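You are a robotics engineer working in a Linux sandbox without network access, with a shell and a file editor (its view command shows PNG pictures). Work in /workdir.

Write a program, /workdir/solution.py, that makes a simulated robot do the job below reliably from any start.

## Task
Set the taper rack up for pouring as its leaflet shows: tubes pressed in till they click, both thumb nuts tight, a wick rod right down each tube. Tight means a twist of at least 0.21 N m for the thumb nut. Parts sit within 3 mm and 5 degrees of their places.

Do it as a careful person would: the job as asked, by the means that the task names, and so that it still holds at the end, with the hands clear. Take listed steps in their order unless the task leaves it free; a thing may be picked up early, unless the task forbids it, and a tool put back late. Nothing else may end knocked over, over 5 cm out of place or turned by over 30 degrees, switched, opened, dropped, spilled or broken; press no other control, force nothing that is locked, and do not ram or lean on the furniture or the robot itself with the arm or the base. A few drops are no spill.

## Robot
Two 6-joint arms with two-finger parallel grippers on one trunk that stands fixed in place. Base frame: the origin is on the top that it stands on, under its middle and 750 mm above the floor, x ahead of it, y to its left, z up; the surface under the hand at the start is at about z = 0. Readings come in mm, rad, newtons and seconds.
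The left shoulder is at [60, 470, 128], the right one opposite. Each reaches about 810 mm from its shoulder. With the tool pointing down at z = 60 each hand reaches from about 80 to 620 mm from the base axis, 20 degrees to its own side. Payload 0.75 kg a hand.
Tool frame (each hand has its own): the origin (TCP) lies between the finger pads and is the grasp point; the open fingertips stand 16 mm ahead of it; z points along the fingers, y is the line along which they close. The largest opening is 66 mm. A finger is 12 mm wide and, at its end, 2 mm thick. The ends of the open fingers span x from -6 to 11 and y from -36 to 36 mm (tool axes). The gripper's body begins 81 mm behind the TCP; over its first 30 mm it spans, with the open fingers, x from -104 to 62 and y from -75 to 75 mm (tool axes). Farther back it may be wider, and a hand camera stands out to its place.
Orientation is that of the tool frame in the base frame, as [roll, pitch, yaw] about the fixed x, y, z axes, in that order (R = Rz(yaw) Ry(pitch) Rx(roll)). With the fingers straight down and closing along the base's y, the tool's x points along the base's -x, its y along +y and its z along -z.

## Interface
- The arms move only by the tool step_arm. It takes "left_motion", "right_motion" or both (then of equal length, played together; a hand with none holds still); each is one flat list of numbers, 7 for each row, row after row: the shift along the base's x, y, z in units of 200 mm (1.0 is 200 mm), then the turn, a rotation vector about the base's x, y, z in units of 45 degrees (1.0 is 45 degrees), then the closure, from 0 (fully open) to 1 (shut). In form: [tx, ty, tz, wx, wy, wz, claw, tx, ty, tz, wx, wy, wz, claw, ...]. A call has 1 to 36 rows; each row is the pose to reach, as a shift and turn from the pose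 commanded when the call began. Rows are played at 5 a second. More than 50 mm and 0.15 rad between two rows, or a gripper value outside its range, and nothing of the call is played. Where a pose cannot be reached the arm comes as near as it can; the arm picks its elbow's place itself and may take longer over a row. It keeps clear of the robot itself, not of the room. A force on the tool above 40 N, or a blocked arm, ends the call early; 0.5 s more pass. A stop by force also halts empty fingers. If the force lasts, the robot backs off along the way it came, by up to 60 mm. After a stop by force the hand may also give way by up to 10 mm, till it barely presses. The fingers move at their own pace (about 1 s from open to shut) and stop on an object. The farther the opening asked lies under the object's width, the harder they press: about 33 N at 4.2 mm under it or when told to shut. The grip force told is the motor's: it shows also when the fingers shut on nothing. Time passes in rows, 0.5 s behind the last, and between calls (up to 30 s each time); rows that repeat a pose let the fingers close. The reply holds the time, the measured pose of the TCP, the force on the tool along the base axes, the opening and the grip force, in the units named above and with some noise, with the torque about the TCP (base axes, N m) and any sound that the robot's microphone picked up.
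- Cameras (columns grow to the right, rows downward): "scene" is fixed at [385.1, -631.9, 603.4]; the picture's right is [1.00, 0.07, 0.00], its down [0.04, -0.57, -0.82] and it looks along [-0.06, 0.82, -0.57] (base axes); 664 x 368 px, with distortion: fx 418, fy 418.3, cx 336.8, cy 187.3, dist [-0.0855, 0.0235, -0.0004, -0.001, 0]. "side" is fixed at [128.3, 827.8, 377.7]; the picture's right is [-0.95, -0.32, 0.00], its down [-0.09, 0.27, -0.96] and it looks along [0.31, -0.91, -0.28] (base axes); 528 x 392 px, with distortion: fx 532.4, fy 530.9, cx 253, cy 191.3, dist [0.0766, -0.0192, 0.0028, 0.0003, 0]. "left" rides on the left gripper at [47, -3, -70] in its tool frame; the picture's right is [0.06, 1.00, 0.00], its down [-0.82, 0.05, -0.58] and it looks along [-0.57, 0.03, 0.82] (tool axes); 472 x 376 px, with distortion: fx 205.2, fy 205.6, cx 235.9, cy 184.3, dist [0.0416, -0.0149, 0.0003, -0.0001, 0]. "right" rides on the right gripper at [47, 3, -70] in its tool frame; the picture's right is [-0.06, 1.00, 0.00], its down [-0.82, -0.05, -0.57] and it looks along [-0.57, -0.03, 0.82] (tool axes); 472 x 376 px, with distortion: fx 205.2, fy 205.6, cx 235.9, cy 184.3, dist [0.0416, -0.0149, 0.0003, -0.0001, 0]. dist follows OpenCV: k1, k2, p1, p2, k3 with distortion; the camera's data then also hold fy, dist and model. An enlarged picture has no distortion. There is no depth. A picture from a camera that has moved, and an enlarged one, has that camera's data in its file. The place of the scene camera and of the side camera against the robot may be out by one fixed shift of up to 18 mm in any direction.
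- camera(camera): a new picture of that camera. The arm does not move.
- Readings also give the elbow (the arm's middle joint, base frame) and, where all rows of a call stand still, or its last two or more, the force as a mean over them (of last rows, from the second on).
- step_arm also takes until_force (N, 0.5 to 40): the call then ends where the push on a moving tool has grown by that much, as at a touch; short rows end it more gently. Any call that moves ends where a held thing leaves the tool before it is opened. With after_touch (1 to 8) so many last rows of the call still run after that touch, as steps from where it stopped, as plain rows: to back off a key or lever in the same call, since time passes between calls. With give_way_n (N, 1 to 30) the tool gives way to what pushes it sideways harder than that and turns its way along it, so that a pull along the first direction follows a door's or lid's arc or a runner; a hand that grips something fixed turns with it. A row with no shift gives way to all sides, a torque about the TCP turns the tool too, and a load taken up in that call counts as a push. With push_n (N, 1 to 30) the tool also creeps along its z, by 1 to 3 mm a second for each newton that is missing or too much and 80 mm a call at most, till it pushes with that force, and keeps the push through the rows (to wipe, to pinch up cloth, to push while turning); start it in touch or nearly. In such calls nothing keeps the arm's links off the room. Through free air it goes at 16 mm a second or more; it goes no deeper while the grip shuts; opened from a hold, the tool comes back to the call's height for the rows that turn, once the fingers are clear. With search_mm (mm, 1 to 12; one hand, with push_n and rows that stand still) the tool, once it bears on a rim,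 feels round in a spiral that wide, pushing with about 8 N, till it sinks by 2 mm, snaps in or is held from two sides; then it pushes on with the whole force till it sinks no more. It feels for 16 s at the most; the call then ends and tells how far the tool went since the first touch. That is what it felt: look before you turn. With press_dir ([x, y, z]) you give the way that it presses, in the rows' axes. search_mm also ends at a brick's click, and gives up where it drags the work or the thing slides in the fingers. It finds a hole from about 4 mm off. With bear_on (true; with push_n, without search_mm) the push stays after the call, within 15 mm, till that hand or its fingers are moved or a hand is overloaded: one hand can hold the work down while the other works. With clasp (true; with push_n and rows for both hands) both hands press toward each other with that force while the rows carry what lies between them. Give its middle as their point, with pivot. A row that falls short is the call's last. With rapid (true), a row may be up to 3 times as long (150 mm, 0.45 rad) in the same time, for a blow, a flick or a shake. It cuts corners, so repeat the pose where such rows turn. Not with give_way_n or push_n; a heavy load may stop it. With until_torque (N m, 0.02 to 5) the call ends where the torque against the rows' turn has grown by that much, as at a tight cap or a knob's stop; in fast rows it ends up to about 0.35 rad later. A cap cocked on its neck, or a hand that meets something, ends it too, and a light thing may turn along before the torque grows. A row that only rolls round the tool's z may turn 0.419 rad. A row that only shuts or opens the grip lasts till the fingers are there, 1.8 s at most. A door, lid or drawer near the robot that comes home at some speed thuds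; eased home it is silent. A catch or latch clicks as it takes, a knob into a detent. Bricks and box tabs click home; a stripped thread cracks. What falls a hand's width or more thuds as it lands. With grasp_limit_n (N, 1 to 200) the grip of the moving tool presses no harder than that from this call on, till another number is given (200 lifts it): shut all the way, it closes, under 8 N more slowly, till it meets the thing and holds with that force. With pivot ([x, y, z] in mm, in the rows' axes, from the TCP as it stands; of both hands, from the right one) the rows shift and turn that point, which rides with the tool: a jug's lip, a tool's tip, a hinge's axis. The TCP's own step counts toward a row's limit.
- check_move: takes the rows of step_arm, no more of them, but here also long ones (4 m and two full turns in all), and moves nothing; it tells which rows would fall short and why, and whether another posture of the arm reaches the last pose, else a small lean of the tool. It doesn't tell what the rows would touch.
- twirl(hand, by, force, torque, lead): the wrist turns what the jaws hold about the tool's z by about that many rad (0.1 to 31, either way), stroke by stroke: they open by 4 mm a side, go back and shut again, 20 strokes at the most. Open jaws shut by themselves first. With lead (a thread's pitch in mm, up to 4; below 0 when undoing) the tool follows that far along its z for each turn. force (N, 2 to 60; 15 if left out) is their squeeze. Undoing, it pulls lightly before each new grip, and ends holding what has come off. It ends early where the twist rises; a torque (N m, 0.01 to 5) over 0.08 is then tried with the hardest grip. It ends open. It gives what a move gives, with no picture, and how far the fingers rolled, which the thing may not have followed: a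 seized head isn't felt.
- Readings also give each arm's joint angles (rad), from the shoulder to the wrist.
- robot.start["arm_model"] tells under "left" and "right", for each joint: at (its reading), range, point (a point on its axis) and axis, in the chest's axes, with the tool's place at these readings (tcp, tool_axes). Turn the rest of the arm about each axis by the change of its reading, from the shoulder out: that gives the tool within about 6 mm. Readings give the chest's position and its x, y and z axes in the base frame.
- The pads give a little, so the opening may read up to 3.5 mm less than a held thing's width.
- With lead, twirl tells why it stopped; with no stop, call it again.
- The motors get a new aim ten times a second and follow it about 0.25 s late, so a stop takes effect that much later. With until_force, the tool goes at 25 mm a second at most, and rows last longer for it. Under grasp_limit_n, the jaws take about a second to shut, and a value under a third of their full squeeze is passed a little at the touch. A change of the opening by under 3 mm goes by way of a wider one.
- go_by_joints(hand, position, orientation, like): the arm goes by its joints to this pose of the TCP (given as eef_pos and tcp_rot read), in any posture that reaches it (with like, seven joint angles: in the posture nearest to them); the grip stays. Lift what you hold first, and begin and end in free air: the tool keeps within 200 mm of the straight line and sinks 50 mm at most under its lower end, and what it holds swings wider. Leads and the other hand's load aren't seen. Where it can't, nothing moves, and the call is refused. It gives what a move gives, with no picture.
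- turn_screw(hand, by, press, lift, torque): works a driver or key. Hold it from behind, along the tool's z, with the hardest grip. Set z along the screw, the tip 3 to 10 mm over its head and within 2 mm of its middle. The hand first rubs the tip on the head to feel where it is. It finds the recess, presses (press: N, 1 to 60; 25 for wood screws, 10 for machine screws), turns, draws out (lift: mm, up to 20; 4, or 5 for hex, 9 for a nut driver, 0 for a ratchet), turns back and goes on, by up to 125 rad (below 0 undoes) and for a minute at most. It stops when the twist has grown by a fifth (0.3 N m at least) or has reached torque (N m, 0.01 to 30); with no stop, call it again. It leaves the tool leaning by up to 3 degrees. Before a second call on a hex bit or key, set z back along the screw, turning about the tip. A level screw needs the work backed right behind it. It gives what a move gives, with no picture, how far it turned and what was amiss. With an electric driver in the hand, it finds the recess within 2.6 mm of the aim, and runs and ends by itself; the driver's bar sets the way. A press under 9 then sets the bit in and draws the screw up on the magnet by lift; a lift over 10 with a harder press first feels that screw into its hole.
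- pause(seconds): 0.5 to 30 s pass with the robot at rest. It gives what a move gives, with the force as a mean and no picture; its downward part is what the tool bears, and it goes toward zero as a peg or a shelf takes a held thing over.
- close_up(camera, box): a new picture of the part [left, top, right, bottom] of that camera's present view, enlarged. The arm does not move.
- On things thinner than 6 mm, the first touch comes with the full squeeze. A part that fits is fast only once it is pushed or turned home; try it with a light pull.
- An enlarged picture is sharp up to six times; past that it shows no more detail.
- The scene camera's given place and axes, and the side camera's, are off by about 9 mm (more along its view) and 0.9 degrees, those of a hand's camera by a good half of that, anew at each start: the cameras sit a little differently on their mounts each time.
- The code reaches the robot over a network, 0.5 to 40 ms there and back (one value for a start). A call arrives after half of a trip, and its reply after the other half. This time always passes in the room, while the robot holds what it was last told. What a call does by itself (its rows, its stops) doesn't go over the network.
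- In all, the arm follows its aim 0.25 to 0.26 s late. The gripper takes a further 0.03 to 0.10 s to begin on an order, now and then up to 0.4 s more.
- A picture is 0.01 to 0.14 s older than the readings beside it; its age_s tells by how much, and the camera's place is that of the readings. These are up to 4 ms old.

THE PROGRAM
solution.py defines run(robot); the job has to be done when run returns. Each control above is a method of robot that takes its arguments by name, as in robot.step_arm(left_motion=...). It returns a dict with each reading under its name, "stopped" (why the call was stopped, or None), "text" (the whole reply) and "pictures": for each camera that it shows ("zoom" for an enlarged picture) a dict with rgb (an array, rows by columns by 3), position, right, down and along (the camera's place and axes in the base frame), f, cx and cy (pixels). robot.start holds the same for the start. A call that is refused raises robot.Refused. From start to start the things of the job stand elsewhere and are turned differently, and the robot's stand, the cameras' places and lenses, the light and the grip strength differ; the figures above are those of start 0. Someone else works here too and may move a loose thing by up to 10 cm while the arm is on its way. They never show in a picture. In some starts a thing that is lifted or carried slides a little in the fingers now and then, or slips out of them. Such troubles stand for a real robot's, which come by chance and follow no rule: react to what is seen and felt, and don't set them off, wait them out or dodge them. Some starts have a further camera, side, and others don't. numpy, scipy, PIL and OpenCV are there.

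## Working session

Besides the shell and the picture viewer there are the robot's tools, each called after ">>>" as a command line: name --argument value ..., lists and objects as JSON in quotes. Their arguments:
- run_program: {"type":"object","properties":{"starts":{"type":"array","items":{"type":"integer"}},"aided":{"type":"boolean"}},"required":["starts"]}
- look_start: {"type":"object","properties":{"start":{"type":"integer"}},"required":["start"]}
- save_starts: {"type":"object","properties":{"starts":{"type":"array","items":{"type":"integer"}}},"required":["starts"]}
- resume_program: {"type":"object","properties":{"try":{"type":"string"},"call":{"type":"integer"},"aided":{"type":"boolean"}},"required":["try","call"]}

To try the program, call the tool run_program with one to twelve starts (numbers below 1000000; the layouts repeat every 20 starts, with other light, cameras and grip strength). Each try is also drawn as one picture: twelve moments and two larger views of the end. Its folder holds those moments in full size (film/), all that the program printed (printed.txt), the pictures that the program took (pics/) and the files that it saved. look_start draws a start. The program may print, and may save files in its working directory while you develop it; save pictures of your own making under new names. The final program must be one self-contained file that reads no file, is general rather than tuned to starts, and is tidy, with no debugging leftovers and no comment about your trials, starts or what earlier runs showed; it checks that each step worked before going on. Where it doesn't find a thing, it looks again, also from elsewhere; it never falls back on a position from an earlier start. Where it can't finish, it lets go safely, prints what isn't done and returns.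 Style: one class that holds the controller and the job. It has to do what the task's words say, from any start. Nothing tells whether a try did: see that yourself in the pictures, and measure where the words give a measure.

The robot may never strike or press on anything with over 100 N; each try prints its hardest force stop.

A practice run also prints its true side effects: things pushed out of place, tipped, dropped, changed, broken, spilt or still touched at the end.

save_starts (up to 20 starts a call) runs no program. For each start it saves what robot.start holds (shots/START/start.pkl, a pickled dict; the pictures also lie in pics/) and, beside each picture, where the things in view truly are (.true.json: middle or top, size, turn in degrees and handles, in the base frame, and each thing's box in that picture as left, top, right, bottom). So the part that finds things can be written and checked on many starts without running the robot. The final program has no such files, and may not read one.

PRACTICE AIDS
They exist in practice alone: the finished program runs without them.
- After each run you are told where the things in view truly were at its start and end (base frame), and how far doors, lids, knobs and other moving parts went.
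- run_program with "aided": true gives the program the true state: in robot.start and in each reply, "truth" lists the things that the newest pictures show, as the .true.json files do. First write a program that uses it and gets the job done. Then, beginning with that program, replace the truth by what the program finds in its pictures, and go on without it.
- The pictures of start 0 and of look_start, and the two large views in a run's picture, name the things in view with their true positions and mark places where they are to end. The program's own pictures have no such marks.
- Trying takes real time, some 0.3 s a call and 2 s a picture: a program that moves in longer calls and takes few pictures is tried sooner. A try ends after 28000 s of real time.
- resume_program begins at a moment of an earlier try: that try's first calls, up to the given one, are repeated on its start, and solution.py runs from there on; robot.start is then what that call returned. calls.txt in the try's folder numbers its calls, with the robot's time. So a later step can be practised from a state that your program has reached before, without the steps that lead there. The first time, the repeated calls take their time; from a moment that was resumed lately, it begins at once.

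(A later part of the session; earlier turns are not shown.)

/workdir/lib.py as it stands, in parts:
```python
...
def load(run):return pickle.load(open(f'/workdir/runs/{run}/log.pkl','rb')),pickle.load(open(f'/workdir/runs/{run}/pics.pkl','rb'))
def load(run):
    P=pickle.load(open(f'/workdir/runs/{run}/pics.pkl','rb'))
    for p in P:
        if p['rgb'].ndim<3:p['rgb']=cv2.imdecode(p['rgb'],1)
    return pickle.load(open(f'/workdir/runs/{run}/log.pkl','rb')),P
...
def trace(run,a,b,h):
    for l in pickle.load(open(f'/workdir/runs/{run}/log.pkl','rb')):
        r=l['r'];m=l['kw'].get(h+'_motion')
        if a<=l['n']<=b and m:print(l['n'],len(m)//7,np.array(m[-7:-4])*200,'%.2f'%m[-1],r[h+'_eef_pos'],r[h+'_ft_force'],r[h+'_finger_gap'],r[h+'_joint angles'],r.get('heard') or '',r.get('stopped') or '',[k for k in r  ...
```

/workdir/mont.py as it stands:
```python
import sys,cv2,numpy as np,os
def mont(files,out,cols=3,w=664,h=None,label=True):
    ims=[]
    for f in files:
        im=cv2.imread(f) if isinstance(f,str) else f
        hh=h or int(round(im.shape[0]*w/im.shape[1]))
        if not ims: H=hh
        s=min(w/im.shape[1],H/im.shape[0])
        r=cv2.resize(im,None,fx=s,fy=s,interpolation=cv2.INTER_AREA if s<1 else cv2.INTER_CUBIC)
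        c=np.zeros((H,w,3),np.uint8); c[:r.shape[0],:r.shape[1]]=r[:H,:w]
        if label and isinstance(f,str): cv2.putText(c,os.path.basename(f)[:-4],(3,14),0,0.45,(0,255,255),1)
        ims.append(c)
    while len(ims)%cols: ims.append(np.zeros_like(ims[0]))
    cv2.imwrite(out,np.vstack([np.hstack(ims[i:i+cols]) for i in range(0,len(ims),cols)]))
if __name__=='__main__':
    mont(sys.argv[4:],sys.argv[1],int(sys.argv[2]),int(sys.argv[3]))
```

```bash
cd /workdir && cat src/7more.py
```

```text
    # Tubes and rods: taken from their block, or from where they have fallen

    def plan_pick(self, arm, part, places, tilt):
        """Cost, number and tool pose of the handiest of these upright parts, for a tool at this tilt."""
        plans = []
        for k, where in enumerate(places):
            poses = self.around(arm, carry(where, UP * part.holds[0]), [tilt])
            cost, goal = self.best_pose(arm, poses, part.gaps[0], self.obstacles(axis=where[:3, 3]), 590, 40)
            plans.append((cost + reach(arm, where[:3, 3]) / 200, k, goal))
        return min(plans, key=lambda plan: plan[0])

    def plan_hole(self, arm, part, holes, tilt, hold):
        """Cost, x and tool pose for letting go, at one of the holes, of a part held at this tilt and height."""
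        plans, points = [], self.obstacles()
        for x in holes:
            poses = self.around(arm, carry(self.where(self.rack), (x, 0, part.level + hold)), [tilt], part.span)
            cost, goal = self.best_pose(arm, poses, part.gaps[1], points, part.most, part.headroom)
            plans.append((cost + 3 * (x != holes[0]), x, goal))
        return min(plans, key=lambda plan: plan[0])

    def plan_fetch(self, block, x):
        """The arm and the tilt for bringing a part from its block to a hole."""
        part, best = block.part, (np.inf, self.nearest_arm(self.where(block)[:3, 3]), block.part.tilts[0])
        places = [self.where(block) @ pose(slot) for slot in block.filled or block.slots]
        for arm, tilt in itertools.product(self.arms, part.tilts):
            cost = self.plan_hole(arm, part, [x], tilt, part.holds[0])[0]
            if cost < best[0]:
                best = min(best, (cost + self.plan_pick(arm, part, places, tilt)[0], arm, tilt), key=lambda plan: plan[0])
        return best[1:]

    def retrieve(self, part, holes, last):
        """Takes up a fallen part so that it can go into one of the holes, if need be after laying it in the open.
        Unless it is the last, it is left for later if it is hard to find or to get at."""
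        hold = part.holds[:2][-1]
        choices = {arm.hand: [(self.plan_hole(arm, part, holes, tilt, hold)[0], tilt, hold) for tilt in part.tilts]
                   for arm in self.arms}
        for _ in range(3):
            where = self.seek(part, last)
            if where is None:
                return False
            cost, goal, arm = min(((*self.plan_grip(arm, part, where, choices[arm.hand]), arm) for arm in self.arms),
                                  key=lambda plan: plan[0])
            if cost < 10:
                self.pick_up(arm, part, where, goal)
                return True
            cost, goal, arm = self.plan_shift(part, where)
            if goal is None or cost > 10 and not last:
                return False
            self.pick_up(arm, part, where, goal)
            taker = min(self.arms, key=lambda arm: choices[arm.hand][-1][0])
            self.lay_down(arm, taker, (part.tilts[-1], hold))
        return False

    def fetch(self, block, holes):
        part, (arm, tilt) = block.part, self.plan_fetch(block, holes[0])
        found = self.standing(block, self.inspect(arm, block))[:len(holes)]
        if len(found) == len(holes):
            self.lost.pop(part.name, None)
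        if len(found) in (0, len(holes)) or part.name in self.lost:
            block.filled = [slot for slot, _ in found]
        if (part.name in self.lost or not found) and self.retrieve(part, holes, not found):
            return
        if not found:
            raise RuntimeError(f'no further {part.name} is to be had')
        _, k, pick = self.plan_pick(arm, part, [where for _, where in found], tilt)
        if pick is None:
            raise RuntimeError(f'the {block.name} is out of reach')
        others = [slot for slot in block.filled if slot != found[k][0]]
        block.filled = others
        try:
            self.grasp(arm, pick, part.gaps[0], part, found[k][1])
        finally:
            block.filled = others if arm.load else others + [found[k][0]]
        self.lift(arm, 45)

    def take(self, block, done):
        """Sees to it that a hand holds a tube or rod; returns the arm, a hole that is not done and the pose for it."""
        arm = self.nearest_arm(self.where(block)[:3, 3])
        holes = sorted(set(HOLES) - set(done), key=lambda x: -reach(arm, carry(self.where(self.rack), (x, 0, 0))))
        if not self.carrier():
            self.fetch(block, holes)
        arm = self.carrier()
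        if arm.load.source is None or arm.load.tries:
            self.check_lean(arm)
        _, x, goal = self.plan_hole(arm, block.part, holes, lean_of(arm.load.held) / DEG, inv(arm.load.held)[2, 3])
        if goal is None:
            self.put_back(arm)
            raise RuntimeError(f'the rack is out of reach with the {block.part.name} held like this')
        return arm, x, goal

    # Tubes

    def set_tube(self):
        if not self.carrier():
            self.swing_rack()
        arm, x, goal = self.take(self.tube_block, self.tubes_in)
        seat, ahead = self.where(self.rack) @ pose((x, 0, BASE_TOP)), unit(goal[:3, 0] * (-1, -1, 0))
        over = leaned(arm, self.upright(arm, goal, raised(seat, 28)), self.tip(arm))
        backs = np.linspace(0, 2 * max(0, lean_of(arm.load.held) / DEG - 25), 4)
        view = self.best_pose(arm, [(-back / 20, pose(-back * ahead) @ over) for back in backs], 22, self.obstacles(), 600)[1]
        self.fly(arm, over if view is None else view, until_force=10)
        shots = self.look_at_rack(arm, carry(seat, surface([box((-50, -50, 0), (50, 50, 0)), drum(0, 0, 0, 125, 12)])))
        self.check_load(arm, shots, spread((3, 3, 0.01), (2, 2, 6)))
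        seat, latched = pose(ahead * (0, 0, 2.5, -2.5, 5, -5)[arm.load.tries % 6]) @ self.on_rack(x, BASE_TOP), self.latched
        if np.linalg.norm((carry(self.tool(arm), self.tip(arm)) - seat[:3, 3])[:2]) > 12:
            self.travel(arm, leaned(arm, self.upright(arm, goal, raised(seat, 20)), self.tip(arm)), 10, until_force=10)
        self.settle(arm, self.upright(arm, goal, raised(seat, 4)), self.tip(arm))
        arm.load.tries += 1
        for depth, force in ((26, 9), (8, 12)):
            self.sink(arm, depth, force)
            if self.latched > latched:
                self.tubes_in.append(x)
                self.add_to_rack(TUBE, x, TUBE_TOP)
                return self.release(arm, TUBE.gaps[1])
        raise RuntimeError('the tube does not click in')

    def press_tubes(self):
        """Presses on the tubes, by their rim or their rod, till all that were heard to pop out have clicked again."""
        tips = np.array([3.0, 0.0, 16.0])
        for x in list(dict.fromkeys(self.rods_in[::-1] + self.tubes_in[::-1])) * 2:
            if self.latched >= len(self.tubes_in):
                return
            top, gap = (ROD_TOP, 2) if x in self.rods_in else (TUBE_TOP, 13)
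            arm = self.nearest_arm(self.on_rack(x, 0)[:3, 3])
            self.inspect(arm, self.rack)
            point = self.on_rack(x, top + 3)[:3, 3]
            poses = [(cost, goal @ pose(-tips)) for cost, goal in self.around(arm, point, range(0, 31, 3), 90)]
            goal = self.best_pose(arm, poses, gap, self.obstacles(axis=point), 590, 12)[1]
            if goal is None:
                raise RuntimeError('a tube is out of reach')
            arm.claw = 1 - gap / 66
            self.fly(arm, leaned(arm, raised(goal, 25), tips))
            self.settle(arm, raised(goal, 9), tips)
            self.sink(arm, 24, 11)
            self.lift(arm, 40)
        if self.latched < len(self.tubes_in):
            raise RuntimeError('a tube that has popped out does not click in again')

    # Trough

    def plan_ends(self, arm, where, held):
        """Cost and tool pose for a trough that lies like this in the fingers to be there, either way round."""
        poses = self.facing(arm, [where @ flat(0, 0, yaw) @ inv(held) for yaw in (0, np.pi)])
        high = where[2, 3] > 50
        return self.best_pose(arm, poses, 60, self.obstacles(but=self.trough) - 50 * UP * high, 580, 45 * high)

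    def plan_trough(self, arms, where):
        """The arm and its pose for taking the trough from there, such that it can also set it on the rack."""
        plans = []
        for arm, tilt in itertools.product(arms, (0, 8, 16, 24)):
            held = inv(pose((0, 0, 21), tool_axes(0, tilt * DEG)))
            cost, pick = self.plan_ends(arm, where, held)
            plans.append((cost + self.plan_ends(arm, raised(self.where(self.rack), SHOULDER_TOP), held)[0] + tilt / 30, arm, pick))
        cost, arm, pick = min(plans, key=lambda plan: plan[0])
        if np.isinf(cost):
            raise RuntimeError('the trough is out of reach')
        return arm, pick

    def take_trough(self, arm, where):
        self.grasp(arm, self.plan_trough([arm], where)[1], 62, TROUGH, where, self.trough)
        self.trough.pose = None
        self.lift(arm, 45)

    def check_trough(self, arm):
        """Tells whether the trough lies on the posts' shoulders; one that sits higher on the rack is taken up again."""
        where = self.check_seat(arm, TROUGH, 0, SHOULDER_TOP, spread((3, 4, 1.5), (3, 3, 8)))
        if where is None:
            return False
        off = carry(inv(self.on_rack(0, SHOULDER_TOP)) @ where, [(x, 0, 0) for x in POSTS]) - np.outer(POSTS, (1, 0, 0))
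        if np.abs(off).max() > 3:
            self.take_trough(arm, where)
            return False
        self.add_to_rack(TROUGH, 0, SHOULDER_TOP)
        self.trough_on, self.rack.focus = True, 80
        return True

    def set_trough(self):
        trough = self.trough
        if trough.pose is None and not self.carrier():
            arm = self.nearest_arm(self.rack.pose[:3, 3])
            self.view(arm, self.on_rack(0, SHOULDER_TOP)[:3, 3], 220, bearing(arm, self.rack.pose[:3, 3]))
            if self.check_trough(arm):
                return
            if not arm.load:
                self.suppose(trough, (*self.lost.pop('trough', self.rack.pose[:3, 3])[:2], 0), (50, 50, 1))
                self.inspect(self.nearest_arm(self.where(trough)[:3, 3]), trough)
        if not self.carrier():
            arm = self.plan_trough(self.arms, self.where(trough))[0]
            self.inspect(arm, trough)
            self.take_trough(arm, trough.pose)
        arm, ends = self.carrier(), [(x, 0, 0) for x in POSTS]
        self.check_load(arm, self.inspect(arm, self.rack)[:1], spread((0.5, 3, 0.5), (2, 0.5, 2)))
        held, seat = arm.load.held, self.on_rack(0, SHOULDER_TOP)
        goals = self.facing(arm, [seat @ flat(0, 0, yaw) @ inv(held) for yaw in (0, np.pi)])
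        goal = self.best_pose(arm, goals, 60, self.obstacles() - 50 * UP, 605, 30)[1]
        if goal is None:
            self.put_back(arm)
            raise RuntimeError('the rack is out of reach with the trough held like this')
        self.fly(arm, raised(goal, 36))
        self.settle(arm, raised(goal, 27), carry(held, ends), 0.6)
        self.sink(arm, 18, 6)
        if carry(inv(seat) @ self.tool(arm) @ held, ends)[:, 2].max() > 14:
            raise RuntimeError('the trough does not go down over the studs')
        self.release(arm, 62)
        if not self.check_trough(arm):
            raise RuntimeError('the trough does not lie on the posts')

    # Thumb nuts

    def plan_nut(self, arm, nut, tilts):
        poses = self.around(arm, carry(nut.pose, (0, 0, 20.5)), tilts)
        return self.best_pose(arm, poses, 42, self.obstacles(but=nut), 595, 20)

    def take_nut(self, arm, nut, tilts):
        self.inspect(arm, nut)
        goal = self.plan_nut(arm, nut, tilts)[1]
        if goal is None:
            raise RuntimeError('a nut is out of reach')
        self.grasp(arm, goal, 42, NUT, nut.pose, nut)
        nut.pose = None
        self.lift(arm, 45)

    def note_nut(self, where):
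        nut = next(nut for nut in self.nuts if nut.pose is None)
        self.suppose(nut, (*where[:2, 3], 0), (4, 4, 0.1))
        nut.pose = self.where(nut)
        self.lost.pop('nut', None)
        return nut

    def right_nut(self, taker, last):
        """Finds a fallen nut and, grip by grip, stands it upright on the table."""
        for _ in range(6):
            where = self.seek(NUT, last)
            if where is None:
                return
            if where[2, 2] > 0.97 and abs(where[2, 3]) < 5:
                self.note_nut(where)
                return
            _, goal, arm = self.plan_shift(NUT, where)
            if goal is None:
                return
            self.pick_up(arm, NUT, where, goal)
            if where[2, 2] < -0.5:
                self.lay_down(arm, arm, (50, NUT.holds[0]))
            else:
                self.lay_down(arm, taker)

    def fetch_nut(self, arm):
        """Takes a nut straight from above; one that cannot be had like that is first set down in the open."""
        known = sum(nut.pose is not None for nut in self.nuts)
        if known + len(self.nuts_on) < len(POSTS) and ('nut' in self.lost or not known):
            self.right_nut(arm, not known)
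        rated = [(self.plan_nut(arm, nut, [0])[0], reach(arm, nut.pose[:3, 3]), nut) for nut in self.nuts if nut.pose is not None]
        if not rated:
            raise RuntimeError('no further nut is to be had')
        cost, _, nut = min(rated, key=lambda entry: 1000 * (entry[0] > 4) + entry[1])
        if cost > 4:
            tilts = range(0, 31, 10)
            helper = min(self.arms, key=lambda helper: self.plan_nut(helper, nut, tilts)[0])
            self.take_nut(helper, nut, tilts)
            nut = self.note_nut(self.lay_down(helper, arm))
        self.take_nut(arm, nut, [0])

    def face_stud(self, arm, x):
        """Looks at a stud from close by; returns the hand's axes for the work on it, and the shots."""
        top = carry(self.where(self.rack), (x, 0, STUD_TOP))
        azimuth = bearing(arm, top) + wrap(heading(self.where(self.rack)[:3, 1]) - bearing(arm, top), np.pi)
        self.view(arm, top, 150, azimuth)
        self.take_aim(arm)
        return tool_axes(azimuth), self.look_at_rack(arm, top + surface([box((-40, -40, -12), (40, 40, -12))]))

    def true_up(self, x, seen):
        """Puts a stud's estimate on the axis that was seen: the trough's play skews the fit of the whole rack."""
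        self.rack.pose = pose((seen - self.on_rack(x, STUD_TOP))[:3, 3] * (1, 1, 0)) @ self.rack.pose

    def over_stud(self, arm, x, z):
        return carry(inv(self.on_rack(x, z)) @ self.tool(arm), self.tip(arm))[2]

    def start_nut(self, arm, x):
        """Puts a nut on the plain end of a stud; returns the height of its underside."""
        axes, shots = self.face_stud(arm, x)
        cov = spread((0.3, 0.3, 0.01), (1, 1, 0.2))
        seen, share = self.spot(stud_shape(), self.on_rack(x, STUD_TOP), [cov], shots[::-1], self.rack)
        if share > 0.55:
            self.true_up(x, seen)
        self.check_load(arm, [self.shoot_load(arm)], spread((2, 2, 0.01), 2))
        aside = np.array([(0, 0, 0), (0, 0, 0), (1, 0, 0), (-1, 0, 0), (0, 1, 0), (0, -1, 0)][arm.load.tries % 6])
        goal = self.upright(arm, pose(axes=axes), pose(axes @ aside) @ self.on_rack(x, STUD_TOP))
        if goal[2, 2] > -np.cos(8 * DEG):
            self.lay_down(arm, arm)
            raise RuntimeError('the nut has swung in the fingers')
        self.travel(arm, leaned(arm, raised(goal, 14), self.tip(arm), 605), 10)
        self.settle(arm, raised(goal, 4), self.tip(arm), 0.6)
        arm.load.tries += 1
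        self.sink(arm, 14, 6, 0.8)
        height = self.over_stud(arm, x, STUD_TOP)
        if height > -2.2:
            raise RuntimeError('the nut does not go on its stud')
        if height < -8:
            self.lift(arm, 35)
            self.lay_down(arm, arm)
            raise RuntimeError('the nut meets no thread')
        self.nuts_on.append(x)
        arm.load = None
        return STUD_TOP - 4

    def resume_nut(self, arm, x, aside=0.0):
        """Brings the open fingers round a nut that is on its stud, that far along the tool's x from the wrist's
        axis; returns the height of its underside."""
        axes = self.face_stud(arm, x)[0]
        where = self.check_seat(arm, NUT, x, PLATE_TOP + 3, spread((2, 2, 0.01), (1, 1, 5)))
        if where is None:
            self.nuts_on.remove(x)
            self.lost['nut'] = self.on_rack(x, 0)[:3, 3]
            raise RuntimeError('the nut is no longer on its stud')
        bottom = max(PLATE_TOP, carry(inv(self.rack.pose), where[:3, 3])[2])
        self.true_up(x, where @ pose(10 * UP))
        goal, arm.claw = pose(self.on_rack(x, bottom + 20.5)[:3, 3] - aside * axes[:, 0], axes), 1 - 42 / 66
        self.travel(arm, leaned(arm, raised(goal, 25), self.tip(arm), 605), 10)
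        self.settle(arm, goal, self.tip(arm), 0.6)
        return bottom

    def wrist_room(self, arm, way):
        """How far the last joint can still turn clockwise (way 1) or back (way -1), with that sign."""
        return 2.8 * way - np.sign(arm.axes[ROLL] @ arm.tool[:3, 2]) * self.angles(arm)[ROLL]

    def check_nut_grip(self, arm):
        if not 23.5 < self.sense(arm, 'finger_gap') < 31:
            raise RuntimeError('the nut is not between the fingers')

    def stroke(self, arm, angle, pace, force, twist):
        """Grips a nut with that force and turns it on; tells whether that twist has stopped the turn."""
        self.jaws(arm, 0, grasp_limit_n=force)
        self.check_nut_grip(arm)
        stopped = self.roll(arm, angle, pace, until_torque=twist)['stopped']
        self.check_nut_grip(arm)
        self.jaws(arm, 42)
        return bool(stopped)

    def run_down(self, arm, x, bottom):
        """Spins a nut down with a light grip, stroke by stroke, till it meets the trough."""
        while True:
            angle = self.wrist_room(arm, 1)
            stopped = self.stroke(arm, angle, 0.41, 10, 0.1 if bottom < PLATE_TOP + 2 else 0.3)
            bottom -= angle * PITCH / (2 * np.pi)
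            if stopped or bottom < PLATE_TOP - 1.5:
                return self.lift(arm, 45)
            self.roll(arm, self.wrist_room(arm, -1), 0.41)
            above = self.over_stud(arm, x, max(bottom - 0.5, PLATE_TOP) + 4.5)
            self.step(arm, [np.r_[np.zeros(5), -np.clip(above, -1.0, 2.2)]])

    def tighten(self, arm, x):
        """Short strokes with the full grip and the nut in the middle of the pads, till it has borne a twist over the
        one asked for. A weak grip slips before the first marks are reached, but takes the nut a little further."""
        for mark in TWIST_MARKS:
            if self.resume_nut(arm, x, PAD_MIDDLE) > PLATE_TOP + 2.5:
                raise RuntimeError('the nut is not yet down on the trough')
            self.relax(arm)
            tight = self.stroke(arm, 0.8, 0.28, 200, mark)
            self.lift(arm, 45)
            if tight:
                return
        raise RuntimeError('the nut does not get tight')

    def set_nut(self):
        free = set(self.nuts_on if len(self.nuts_on) > len(self.nuts_tight) else POSTS) - set(self.nuts_tight)
        x = min(free, key=lambda x: reach(self.left, carry(self.where(self.rack), (x, 0, 0))))
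        arm = self.nearest_arm(carry(self.where(self.rack), (x, 0, 0)))
        if self.carrier() and not arm.load:
            self.lay_down(self.carrier(), arm)
        if x not in self.nuts_on and not arm.load:
            self.fetch_nut(arm)
        self.run_down(arm, x, self.resume_nut(arm, x) if x in self.nuts_on else self.start_nut(arm, x))
        self.tighten(arm, x)
        where = self.check_seat(arm, NUT, x, PLATE_TOP, spread((1, 1, 0.01), (1, 1, 5)))
        if where is None or carry(inv(self.rack.pose), where[:3, 3])[2] > PLATE_TOP + 2.5:
            raise RuntimeError('the nut does not sit on the trough')
        self.nuts_tight.append(x)
        self.add_to_rack(NUT, x, PLATE_TOP)

    # Wick rods

    def check_rod(self, arm, x):
        """Tells whether a rod is right down the tube at x; one that stands higher is drawn out again."""
        where = self.check_seat(arm, ROD, x, ROD_TOP, spread((2, 2, 0.01), (2.5, 2.5, 7)))
        if where is None:
            return False
        if carry(inv(self.rack.pose), where[:3, 3])[2] < ROD_TOP + 6:
            self.rods_in.append(x)
            self.add_to_rack(ROD, x, ROD_TOP)
            return True
        pick = min((self.plan_pick(arm, ROD, [where], tilt) for tilt in ROD.tilts), key=lambda plan: plan[0])[2]
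        if pick is not None:
            self.grasp(arm, pick, ROD.gaps[1], ROD, where)
            arm.load.source = None
            self.lift(arm, 90)
        return False

    def set_rod(self):
        if 'rod' in self.lost and not self.carrier():
            arm = self.nearest_arm(self.rack.pose[:3, 3])
            self.inspect(arm, self.rack)
            if any(not arm.load and self.check_rod(arm, x) for x in HOLES if x not in self.rods_in):
                return
        arm, x, goal = self.take(self.rod_block, self.rods_in)
        tilt = min(lean_of(arm.load.held), 35 * DEG)
        self.view(arm, carry(self.where(self.rack), (x, 0, TUBE_TOP)), 185 / np.cos(tilt + 0.2), heading(goal[:3, 2]), tilt)
        self.check_load(arm, [self.look_at_rack(arm)[0], self.shoot_load(arm)], spread((0.6, 0.6, 0.01), (1, 1, 3)), 0)
        goal, held = self.upright(arm, goal, self.on_rack(x, TUBE_TOP)), arm.load.held
        path = [leaned(arm, raised(goal, z), carry(held, (0, 0, -ROD_LENGTH - 0.7 * min(z, 0))), 572)
                for z in np.linspace(14, ROD.level - ROD_LENGTH - TUBE_TOP, 19)]
        self.fly(arm, leaned(arm, raised(path[0], 18), self.tip(arm)))
        self.settle(arm, path[0], self.tip(arm), 1.0)
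        arm.load.tries += 1
        if not self.descend(arm, path, 8):
            raise RuntimeError('the rod met something on the way down')
        self.release(arm, ROD.gaps[1])
        if lean_of(held) > 42 * DEG:
            self.inspect(arm, self.rack)
        if not self.check_rod(arm, x):
            self.lost['rod'] = self.on_rack(x, 0)[:3, 3]
            raise RuntimeError('the rod is not down its tube')
```

```bash
cd /workdir && cat src/7zrun.py src/8dev.py src/9run.py x_drop.py lib.py show.py
```

```text
    # The job

    def recover(self):
        """Frees fingers that hold nothing of their own accord, and takes the hands up and away from the mast."""
        for arm in self.arms:
            if not arm.load and not arm.parked and self.sense(arm, 'finger_gap') > 3:
                self.jaws(arm, self.sense(arm, 'finger_gap') + 12, grasp_limit_n=200)
            self.rise(arm)
            if np.linalg.norm(self.tool(arm)[:2, 3]) < 200:
                self.travel(arm, leaned(arm, pose((90, 0, 0)) @ self.tool(arm)))

    def persist(self, step, tries=8):
        for attempt in range(1, tries + 1):
            try:
                if attempt > 1:
                    self.recover()
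                return step()
            except (RuntimeError, np.linalg.LinAlgError) as mishap:
                if attempt == tries:
                    raise RuntimeError(str(mishap)) from mishap
                print(f'Trying again: {mishap}.')

    def finish(self):
        if self.carrier():
            self.put_back(self.carrier())
        for arm in self.arms:
            self.park(arm)

    def run(self):
        try:
            self.persist(self.survey, 3)
            for step, count in ((self.set_tube, 4), (self.set_trough, 1), (self.set_nut, 2), (self.set_rod, 4)):
                for _ in range(count):
                    self.persist(step)
                    self.persist(self.press_tubes, 3)
        except RuntimeError as mishap:
            print(f'Giving up: {mishap}.')
        try:
            self.recover()
            self.persist(self.finish, 3)
        except RuntimeError as mishap:
            print(f'The hands are not parked: {mishap}.')
        missing = {'tubes to click in': len(HOLES) - min(self.latched, len(self.tubes_in)),
                   'trough to put on': 1 - self.trough_on, 'nuts to tighten': len(POSTS) - len(self.nuts_tight),
                   'rods to put in': len(HOLES) - len(self.rods_in)}
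        left = ', '.join(f'{count} {what}' for what, count in missing.items() if count)
        print(f'Not done: {left}.' if left else 'The rack is set up.')


import pickle,time,traceback
np.set_printoptions(precision=2,suppress=True,linewidth=200)
U6=np.r_[[1/DEG]*3,1,1,1]
class Dev(Job):
    def __init__(s,robot,ck=None):
        s.log=[];s.pics=[];s.t0=time.time();s.n=0;s.fits=[];s.quiet=0;s.cnt={}
        if ck: s.__dict__.update(pickle.loads(ck));s.robot=robot;print('resumed',s.n,robot.start.get('clock'),s.reading['clock'])
        else: Job.__init__(s,robot)
        s.log.append(dict(name='start',kw={},r={k:v for k,v in robot.start.items() if k!='pictures'},n=s.n))
    def say(s,*a):print(f'#{s.n} t{s.reading["clock"]:.0f}',*a)
    def check(s,name):
        s.say('CHECKPOINT',name)
        pickle.dump({k:v for k,v in s.__dict__.items() if k not in('robot','log','pics','fits','t0')},open(f'ck_{name}.pkl','wb'))
    def call(s,name,**kw):
        s.n+=1;r=Job.call(s,name,**kw)
        s.log.append(dict(name=name,kw=kw,r={k:v for k,v in r.items() if k!='pictures'},n=s.n))
        for c,p in r.get('pictures',{}).items():
            s.pics.append(dict(p,hand=kw.get('camera'),n=s.n,tag=getattr(s,'tag',None),r={k:v for k,v in s.reading.items() if k not in('pictures','text')}))
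        s.truths(r)
        if r.get('stopped') or r.get('heard'):s.say('  ',name,'STOP',str(r.get('stopped')).split('; the commanded')[0].replace('the force on the tool changed by as much as was asked','until_force'),'HEARD',r.get('heard'))
        return r
    def shoot(s,arm,points=None):
        sh=Job.shoot(s,arm,points);sh['n']=s.n;s.pics[-1].update(mount=arm.mount,camera=s.camera(sh));return sh
    def fit(s,shape,expected,cov,shots,blockers=()):
        f=Job.fit(s,shape,expected,cov,shots,blockers);s.share=f[1];s.moved=twist_of(inv(expected)@f[0])*U6
        s.fits.append(dict(shape=shape,expected=expected,cov=cov,ns=[x['n'] for x in shots],blockers=blockers,seen=f[0],share=f[1],who=traceback.extract_stack()[-2].name));return f
    def locate(s,thing,shots,*a,**k):
        ok=Job.locate(s,thing,shots,*a,**k);s.say('locate',shots[0]['arm'].hand,thing.name,ok,'%.2f'%s.share,s.state[thing.index]*[1,1,1/DEG],'moved',s.moved);return ok
    def spot(s,*a,**k):
        r=Job.spot(s,*a,**k);s.say('  spot %.2f'%s.share,s.moved);return r
    def check_load(s,arm,*a,**k):
        r=Job.check_load(s,arm,*a,**k);s.say('  load %.2f'%s.share,s.moved,'tip',s.tip(arm),'lean %.1f'%(lean_of(arm.load.held)/DEG));return r
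    def check_lean(s,arm):
        a=lean_of(arm.load.held);Job.check_lean(s,arm);W=s.tool(arm)@arm.load.held
        s.say('  lean %.1f -> %.1f'%(a/DEG,lean_of(arm.load.held)/DEG),'centre',carry(W,arm.load.part.middle),'tilt %.1f'%(np.arccos(W[2,2])/DEG))
    def descend(s,arm,path,f):
        r=Job.descend(s,arm,path,f);s.say('  descend',r,apart(path[-1],s.tool(arm))*U6);return r
    def settle(s,arm,goal,points,*a,**k):
        n=s.n;Job.settle(s,arm,goal,points,*a,**k);s.say('  settle',s.n-n,(carry(s.tool(arm),points)-carry(goal,points)).ravel(),'stretch %.0f tilt %.0f'%(stretch(arm,goal),np.arccos(min(1,-goal[2,2]))/DEG))
    def lift(s,arm,h,*a,**k):
        T=s.tool(arm);Job.lift(s,arm,h,*a,**k);s.say('  lift',h,apart(T,s.tool(arm))*U6,'gap',s.sense(arm,'finger_gap'),'grip',s.sense(arm,'gripper_force'),'F',s.sense(arm,'ft_force'))
    def grasp(s,arm,goal,*a,**k):
        Job.grasp(s,arm,goal,*a,**k);nm=arm.load.part.name;s.cnt[nm]=s.cnt.get(nm,0)+1;s.pending=list(s.drops.get((nm,s.cnt[nm]),()));s.say('  grasp miss',apart(goal,s.tool(arm))*U6,'held',arm.load.held[:3,3])
    def sink(s,arm,*a,**k):
        T=s.tool(arm);r=Job.sink(s,arm,*a,**k);s.say('  sink',a,apart(T,s.tool(arm))[3:],'F',s.sense(arm,'ft_force'),'latched',s.latched);return r
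    def true_up(s,x,seen):
        s.stud=x;s.say('  true_up',carry(inv(s.on_rack(x,STUD_TOP)),seen[:3,3]));Job.true_up(s,x,seen)
    def check_nut_grip(s,arm):
        s.say('  over stud',carry(inv(s.on_rack(getattr(s,'stud',115),PLATE_TOP))@s.tool(arm),s.tip(arm)),'gap',s.sense(arm,'finger_gap'),'grip',s.sense(arm,'gripper_force'));Job.check_nut_grip(s,arm)
    def check_seat(s,arm,part,x,z,cov):
        r=Job.check_seat(s,arm,part,x,z,cov);print('seat',part.name,x,None if r is None else carry(inv(s.on_rack(x,z)),r[:3,3]).round(1));return r
    def scan(s,part,point,*a):
        t=time.time();r=Job.scan(s,part,point,*a);s.say('  scan',part.name,point,a,'%.1fs'%(time.time()-t),*['%.2f %s %s;'%(c,carry(w,part.middle).round(),w[:3,2]) for c,w in r[0][:4]]);return r
    def confirm(s,part,point):
        r=Job.confirm(s,part,point);s.say('  confirm',None if r is None else (carry(r,part.middle),r[:3,2]));return r
    def plan_grip(s,arm,part,where,ch):
        t=time.time();r=Job.plan_grip(s,arm,part,where,ch);s.say('  plan_grip',arm.hand,len(ch),'%.1f'%r[0],None if r[1] is None else ('lean %.0f tilt %.0f'%(lean_of(inv(r[1])@where)/DEG,np.arccos(min(1,-r[1][2,2]))/DEG),(inv(where)@r[1])[:3,3]),'%.1fs'%(time.time()-t));return r
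    def set_down(s,arm,goal,*a):
        s.say('  set_down',arm.hand,goal[:3,3],goal[:3,2]);r=Job.set_down(s,arm,goal,*a);s.say('  down at',r[:3,3],r[:3,2]);return r
    drops={};pending=None
    def glide(s,arm,end,pace,**k):
        if arm.load and s.pending:
            s.pending[0]-=1
            if s.pending[0]<0:
                f=s.pending[1];s.pending=None;a=s.angles(arm);Job.glide(s,arm,a+f*(end-a),pace,**k)
                print('forced drop',arm.load.part.name,s.tool(arm)[:3,3].round());s.jaws(arm,arm.load.part.width+20);s.call('pause',seconds=.5);s.jaws(arm,0)
        return Job.glide(s,arm,end,pace,**k)
    def roll(s,arm,angle,*a,**k):
        r=Job.roll(s,arm,angle,*a,**k)
        if angle>0:s.tell(arm,'stroke %.1f roll %.0f %s'%(angle,np.degrees(s.angles(arm)[5]),[t['yaw'] for t in s.reading.get('truth',[]) if t['name']=='rack base' or t['name']=='thumb nut' and np.linalg.norm(t['centre']-s.read(arm)[:3,3])<40]))
        return r
    def tighten(s,arm,x):
        n=len(s.log);r=Job.tighten(s,arm,x);m=[l['kw']['until_torque'] for l in s.log[n:] if 'until_torque' in l['kw']];print('twist',m[-1:],r);return r
    def persist(s,step,*a,**k):
        def wrapped():
            if step.__name__!='press_tubes' or s.latched<len(s.tubes_in):s.say('=====',step.__name__)
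            return step()
        return Job.persist(s,wrapped,*a,**k)
    def truths(s,r):
        for t in r.get('truth',[]):
            k=(t['name'],tuple(t['centre']),t['tilt'])
            if k not in s.__dict__.setdefault('seen_truth',set()):
                s.seen_truth.add(k)
                if s.n>40:print('      TRUE',t['name'],t['centre'],t['yaw'],t['tilt'],t['foot_top_z'])
    def tell(s,a,tag):
        s.say('  ',tag,'F',s.sense(a,'ft_force'),'M',s.sense(a,'moment'),'gap',s.sense(a,'finger_gap'))
    def true(s,*names):
        for t in s.call('camera',camera='scene').get('truth',[]):
            if t['name'] in names:print('   TRUE',t['name'],t['centre'],t['yaw'],t['tilt'],t['foot_top_z'])
    def save(s):
        for p in s.pics:p['rgb']=cv2.imencode('.png',p['rgb'])[1]
        pickle.dump(s.log,open('log.pkl','wb'));pickle.dump(s.pics,open('pics.pkl','wb'));pickle.dump(s.fits,open('fits.pkl','wb'))
CK=None
def run(robot):
    import io,contextlib
    s=Dev(robot,CK);out=io.StringIO();res='ok'
    with contextlib.redirect_stdout(out):
        try: res=experiment(s) or res
        except Exception as e: print(traceback.format_exc());res=repr(e)
    open('out.txt','w').write(out.getvalue());s.save();print(res,'wall %.0f clock %.0f'%(time.time()-s.t0,s.reading['clock']),'latched',s.latched,*[l for l in out.getvalue().split('\n') if l[:1].isalpha() and not l.startswith('seat')],sep=' | ')


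def run(robot):
    Job(robot).run()
def experiment(s):
    rng=np.random.default_rng(int(abs(s.reading['left_eef_pos'][0]*10+s.reading['right_eef_pos'][1]*100)))
    d=lambda:(int(rng.choice([0,1,2,2])),round(rng.uniform(.3,1),2))
    s.drops={('tube',int(rng.integers(1,5))):d(),('nut',int(rng.integers(1,3))):d(),('rod',int(rng.integers(1,5))):d()}
    print('drops',s.drops);s.run()
import pickle,time,glob,sys,json
exec(compile(''.join(open(_f).read() for _f in sorted(glob.glob('/workdir/src/[1-7]*.py'))),'src','exec'))
from mont import mont
np.set_printoptions(precision=2,suppress=True,linewidth=200)
def gam(p,g=.7):return np.ascontiguousarray((255*(p['rgb'][:,:,::-1]/255.)**g).astype('u1'))
def rd(r,h):return pose(r[h+'_eef_pos'],Rotation.from_euler('xyz',r[h+'_tcp_rot']).as_matrix())
def load(run):return pickle.load(open(f'/workdir/runs/{run}/log.pkl','rb')),pickle.load(open(f'/workdir/runs/{run}/pics.pkl','rb'))
def load(run):
    P=pickle.load(open(f'/workdir/runs/{run}/pics.pkl','rb'))
    for p in P:
        if p['rgb'].ndim<3:p['rgb']=cv2.imdecode(p['rgb'],1)
    return pickle.load(open(f'/workdir/runs/{run}/log.pkl','rb')),P
def shot_of(p):
    s=dict(p,image=p['rgb'].astype('f4'),zoom=p['f']/205.2);s['mask']=finger_mask(s,p['mount'],p['r'][p['hand']+'_finger_gap']);return s
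def draw(p,items,s=2):
    im=cv2.resize(gam(p,.65),None,fx=s,fy=s,interpolation=cv2.INTER_CUBIC)
    for (shape,seen,bl),col in zip(items,[(0,255,0),(255,0,255),(255,255,0),(0,0,255),(0,255,255)]*9):
        X=carry(seen,visible_edges(shape,seen,bl)[0]);X=X[in_view(p,X)]
        for u in pixels(p,X):cv2.circle(im,(int(round((u[0]+.5)*s-.5)),int(round((u[1]+.5)*s-.5))),1,col,-1)
    cv2.putText(im,str(p['n']),(5,25),0,.9,(0,255,255),2);return im
def show(run,ns,cols=3,w=620,out='pics/m.png'):
    L,P=load(run);F=pickle.load(open(f'/workdir/runs/{run}/fits.pkl','rb'))
    return [draw(shot_of(p),[(f['shape'],f['seen'],f['blockers']) for f in F if p['n'] in f['ns']]) if 'mount' in p else gam(p) for p in P if p['n'] in ns]
def ofit(shape,e,cov,shots,bl=()):
    rng=np.random.default_rng(0)
    st=[e]+search(shape,e,cov,shots[0],bl,rng);b=max((refine(shape,x,e,cov,shots[:1],bl) for x in st),key=lambda f:f[1])
    return refine(shape,b[0],e,cov,shots,bl)
def tune(mk,x0,cases,steps=(.5,.25,.1)):
    x=np.array(x0,float);sc=lambda x:np.mean([refine(mk(*x),st,e,c,sh,bl)[1] for st,e,c,sh,bl in cases]);b=sc(x);print('start',b)
    for d in steps:
        for _ in range(4):
            imp=0
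            for i in range(len(x)):
                for sg in(1,-1):
                    y=x.copy();y[i]+=sg*d;v=sc(y)
                    if v>b+1e-4:x,b,imp=y,v,1
            if not imp:break
    print(x,b);return x
def trace(run,a,b,h):
    for l in pickle.load(open(f'/workdir/runs/{run}/log.pkl','rb')):
        r=l['r'];m=l['kw'].get(h+'_motion')
        if a<=l['n']<=b and m:print(l['n'],len(m)//7,np.array(m[-7:-4])*200,'%.2f'%m[-1],r[h+'_eef_pos'],r[h+'_ft_force'],r[h+'_finger_gap'],r[h+'_joint angles'],r.get('heard') or '',r.get('stopped') or '',[k for k in r if not k.startswith(('left_','right_','chest','text','stopped','clock','heard','left j','right j'))])
from lib import *
# show.py run n,n,n [run n,n ...]
ims=sum([show(r,[int(x) for x in ns.split(',')]) for r,ns in zip(sys.argv[1::2],sys.argv[2::2])],[])
c=min(3,len(ims)) if len(ims)!=4 else 2
mont(ims,'pics/m.png',c,{1:900,2:700,3:560}[c])
```

```bash
cd /workdir && export OMP_NUM_THREADS=1 OPENBLAS_NUM_THREADS=1; ls runs | tail -14; grep -v "TRUE\|  spot" runs/031_start29/out.txt | head -20; python3 -c "
from lib import *
L=pickle.load(open('runs/031_start29/log.pkl','rb'))
r=L[0]['r']
for h in('left','right'):print(h,r[h+'_eef_pos'],r[h+'_tcp_rot'],r[h+'_joint angles'])
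print(r['arm_model']['right']['range'])
trace('031_start29',0,20,'right')
import glob
for f in sorted(glob.glob('shots/*/start.pkl'),key=lambda f:int(f.split('/')[1])):
    r=pickle.load(open(f,'rb'));print(f,r['left_eef_pos'],r['left_joint angles'][3],r['right_eef_pos'],r['right_joint angles'][3])
for f in sorted(glob.glob('runs/031_*/log.pkl')):
    r=pickle.load(open(f,'rb'))[0]['r'];print(f,r['left_eef_pos'],r['left_joint angles'][3],r['right_eef_pos'],r['right_joint angles'][3])
"
```

```text
030_start2
030_start52
031_start20
031_start22
031_start23
031_start24
031_start25
031_start27
031_start28
031_start29
031_start38
031_start39
031_start66
031_start72
#0 t0 ===== survey
#9 t10    step_arm STOP stopped in row 9 (right hand): the arm was blocked HEARD None
Trying again: the arm does not get where it should.
#11 t12 ===== survey
Trying again: the arm does not get where it should.
#20 t19 ===== survey
Giving up: the arm does not get where it should.
#29 t27 ===== finish
Trying again: the arm does not get where it should.
#32 t31 ===== finish
Trying again: the arm does not get where it should.
#34 t33 ===== finish
The hands are not parked: the arm does not get where it should.
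Not done: 4 tubes to click in, 1 trough to put on, 2 nuts to tighten, 4 rods to put in.
left [379.1, 295.7, 239.8] [3.136, -0.012, 3.14] [0.499, 0.024, 0.0, 1.503, 0.002, 1.628, 0.497]
right [289.7, -2.8, 225.9] [-3.11, -0.018, -3.136] [1.114, 0.874, 0.0, 0.169, 0.002, 2.133, 1.108]
[[-3.05433, 3.05433], [-1.81514, 1.22173], [0.0, 0.0], [0.03491, 3.10669], [-3.05433, 3.05433], [-1.8326, 2.19911], [-3.05433, 3.05433]]
9 9 [-113.5  -132.81  106.7 ] 0.00 [271.8, -7.1, 261.7] [-1.3, -2.8, -1.9] 65.7 [1.14, 0.873, 0.0, 0.03, 0.003, 2.211, 1.136]  stopped in row 9 (right hand): the arm was blocked; the commanded pose is now the measured one ['stops so far']
11 2 [0. 0. 0.] 0.00 [271.9, -7.0, 261.6] [-0.6, -2.3, -2.6] 65.7 [1.14, 0.873, 0.0, 0.03, 0.003, 2.211, 1.136]   ['stops so far']
18 8 [ -94.33 -124.42   66.9 ] 0.00 [271.9, -6.9, 261.3] [-1.3, -1.5, -1.6] 65.7 [1.14, 0.871, 0.0, 0.031, 0.003, 2.21, 1.136]   ['right hand out of reach, approached as far as the arm can', 'stops so far']
20 2 [0. 0. 0.] 0.00 [271.9, -6.9, 261.3] [-0.2, -1.3, -1.3] 65.7 [1.14, 0.871, 0.0, 0.033, 0.003, 2.21, 1.136]   ['stops so far']
shots/0/start.pkl [385.0, 336.3, 271.4] 1.435 [287.5, -30.5, 238.2] 0.7
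shots/1/start.pkl [319.4, 270.5, 274.1] 1.518 [289.1, -8.2, 238.0] 0.363
shots/2/start.pkl [308.7, 281.5, 311.8] 1.417 [345.4, -72.8, 238.0] 0.763
shots/3/start.pkl [364.9, 326.5, 296.6] 1.389 [342.5, -84.1, 238.1] 0.862
shots/4/start.pkl [405.6, 326.0, 239.7] 1.456 [287.3, -27.4, 238.1] 0.67
shots/5/start.pkl [306.1, 323.4, 347.1] 1.346 [395.3, -470.4, 203.6] 1.73
shots/6/start.pkl [350.2, 227.6, 239.1] 1.44 [287.5, -21.2, 238.1] 0.6
shots/7/start.pkl [315.8, 274.4, 288.8] 1.478 [350.4, -47.4, 237.8] 0.424
shots/8/start.pkl [405.4, 323.3, 239.5] 1.452 [287.8, -26.0, 237.9] 0.651
shots/9/start.pkl [336.9, 323.9, 294.1] 1.492 [350.3, -41.1, 237.7] 0.253
shots/10/start.pkl [373.9, 348.4, 240.1] 1.609 [288.7, -16.7, 238.1] 0.525
shots/11/start.pkl [301.2, 389.8, 299.6] 1.655 [395.3, -468.8, 203.4] 1.731
shots/12/start.pkl [373.7, 297.9, 240.2] 1.527 [288.0, -19.1, 238.2] 0.565
shots/13/start.pkl [270.7, 228.4, 328.9] 1.309 [349.3, -52.7, 237.5] 0.524
shots/14/start.pkl [279.3, 217.9, 293.8] 1.414 [345.6, -72.7, 238.0] 0.761
shots/15/start.pkl [323.7, 373.8, 320.7] 1.485 [395.8, -470.0, 203.3] 1.73
shots/16/start.pkl [253.0, 372.6, 342.2] 1.571 [395.5, -469.3, 203.4] 1.73
shots/17/start.pkl [304.6, 287.1, 307.1] 1.463 [289.1, -9.6, 240.9] 0.393
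shots/18/start.pkl [310.6, 362.5, 318.0] 1.524 [395.7, -469.7, 203.4] 1.731
shots/19/start.pkl [284.1, 211.1, 322.2] 1.248 [344.6, -75.1, 238.2] 0.784
runs/031_start20/log.pkl [327.6, 259.9, 270.2] 1.485 [285.0, -47.3, 258.6] 0.728
runs/031_start22/log.pkl [278.1, 218.8, 318.9] 1.307 [380.7, -640.1, 227.4] 1.536
runs/031_start23/log.pkl [339.1, 243.3, 239.7] 1.518 [347.0, -63.5, 237.9] 0.668
runs/031_start24/log.pkl [278.1, 219.3, 327.9] 1.264 [349.7, -47.1, 237.9] 0.422
runs/031_start25/log.pkl [278.3, 313.0, 360.1] 1.335 [395.5, -470.3, 203.6] 1.73
runs/031_start27/log.pkl [392.0, 291.8, 239.5] 1.449 [347.7, -62.5, 237.9] 0.654
runs/031_start28/log.pkl [316.3, 274.6, 308.7] 1.395 [284.9, -46.8, 270.9] 0.625
runs/031_start29/log.pkl [379.1, 295.7, 239.8] 1.503 [289.7, -2.8, 225.9] 0.169
runs/031_start38/log.pkl [358.6, 356.3, 292.2] 1.475 [395.6, -469.8, 203.4] 1.731
runs/031_start39/log.pkl [353.1, 222.9, 239.6] 1.419 [287.9, -22.2, 238.3] 0.606
runs/031_start66/log.pkl [309.0, 282.1, 318.4] 1.389 [347.0, -64.3, 237.9] 0.677
runs/031_start72/log.pkl [300.0, 291.9, 331.6] 1.377 [288.8, -6.4, 239.6] 0.3
```

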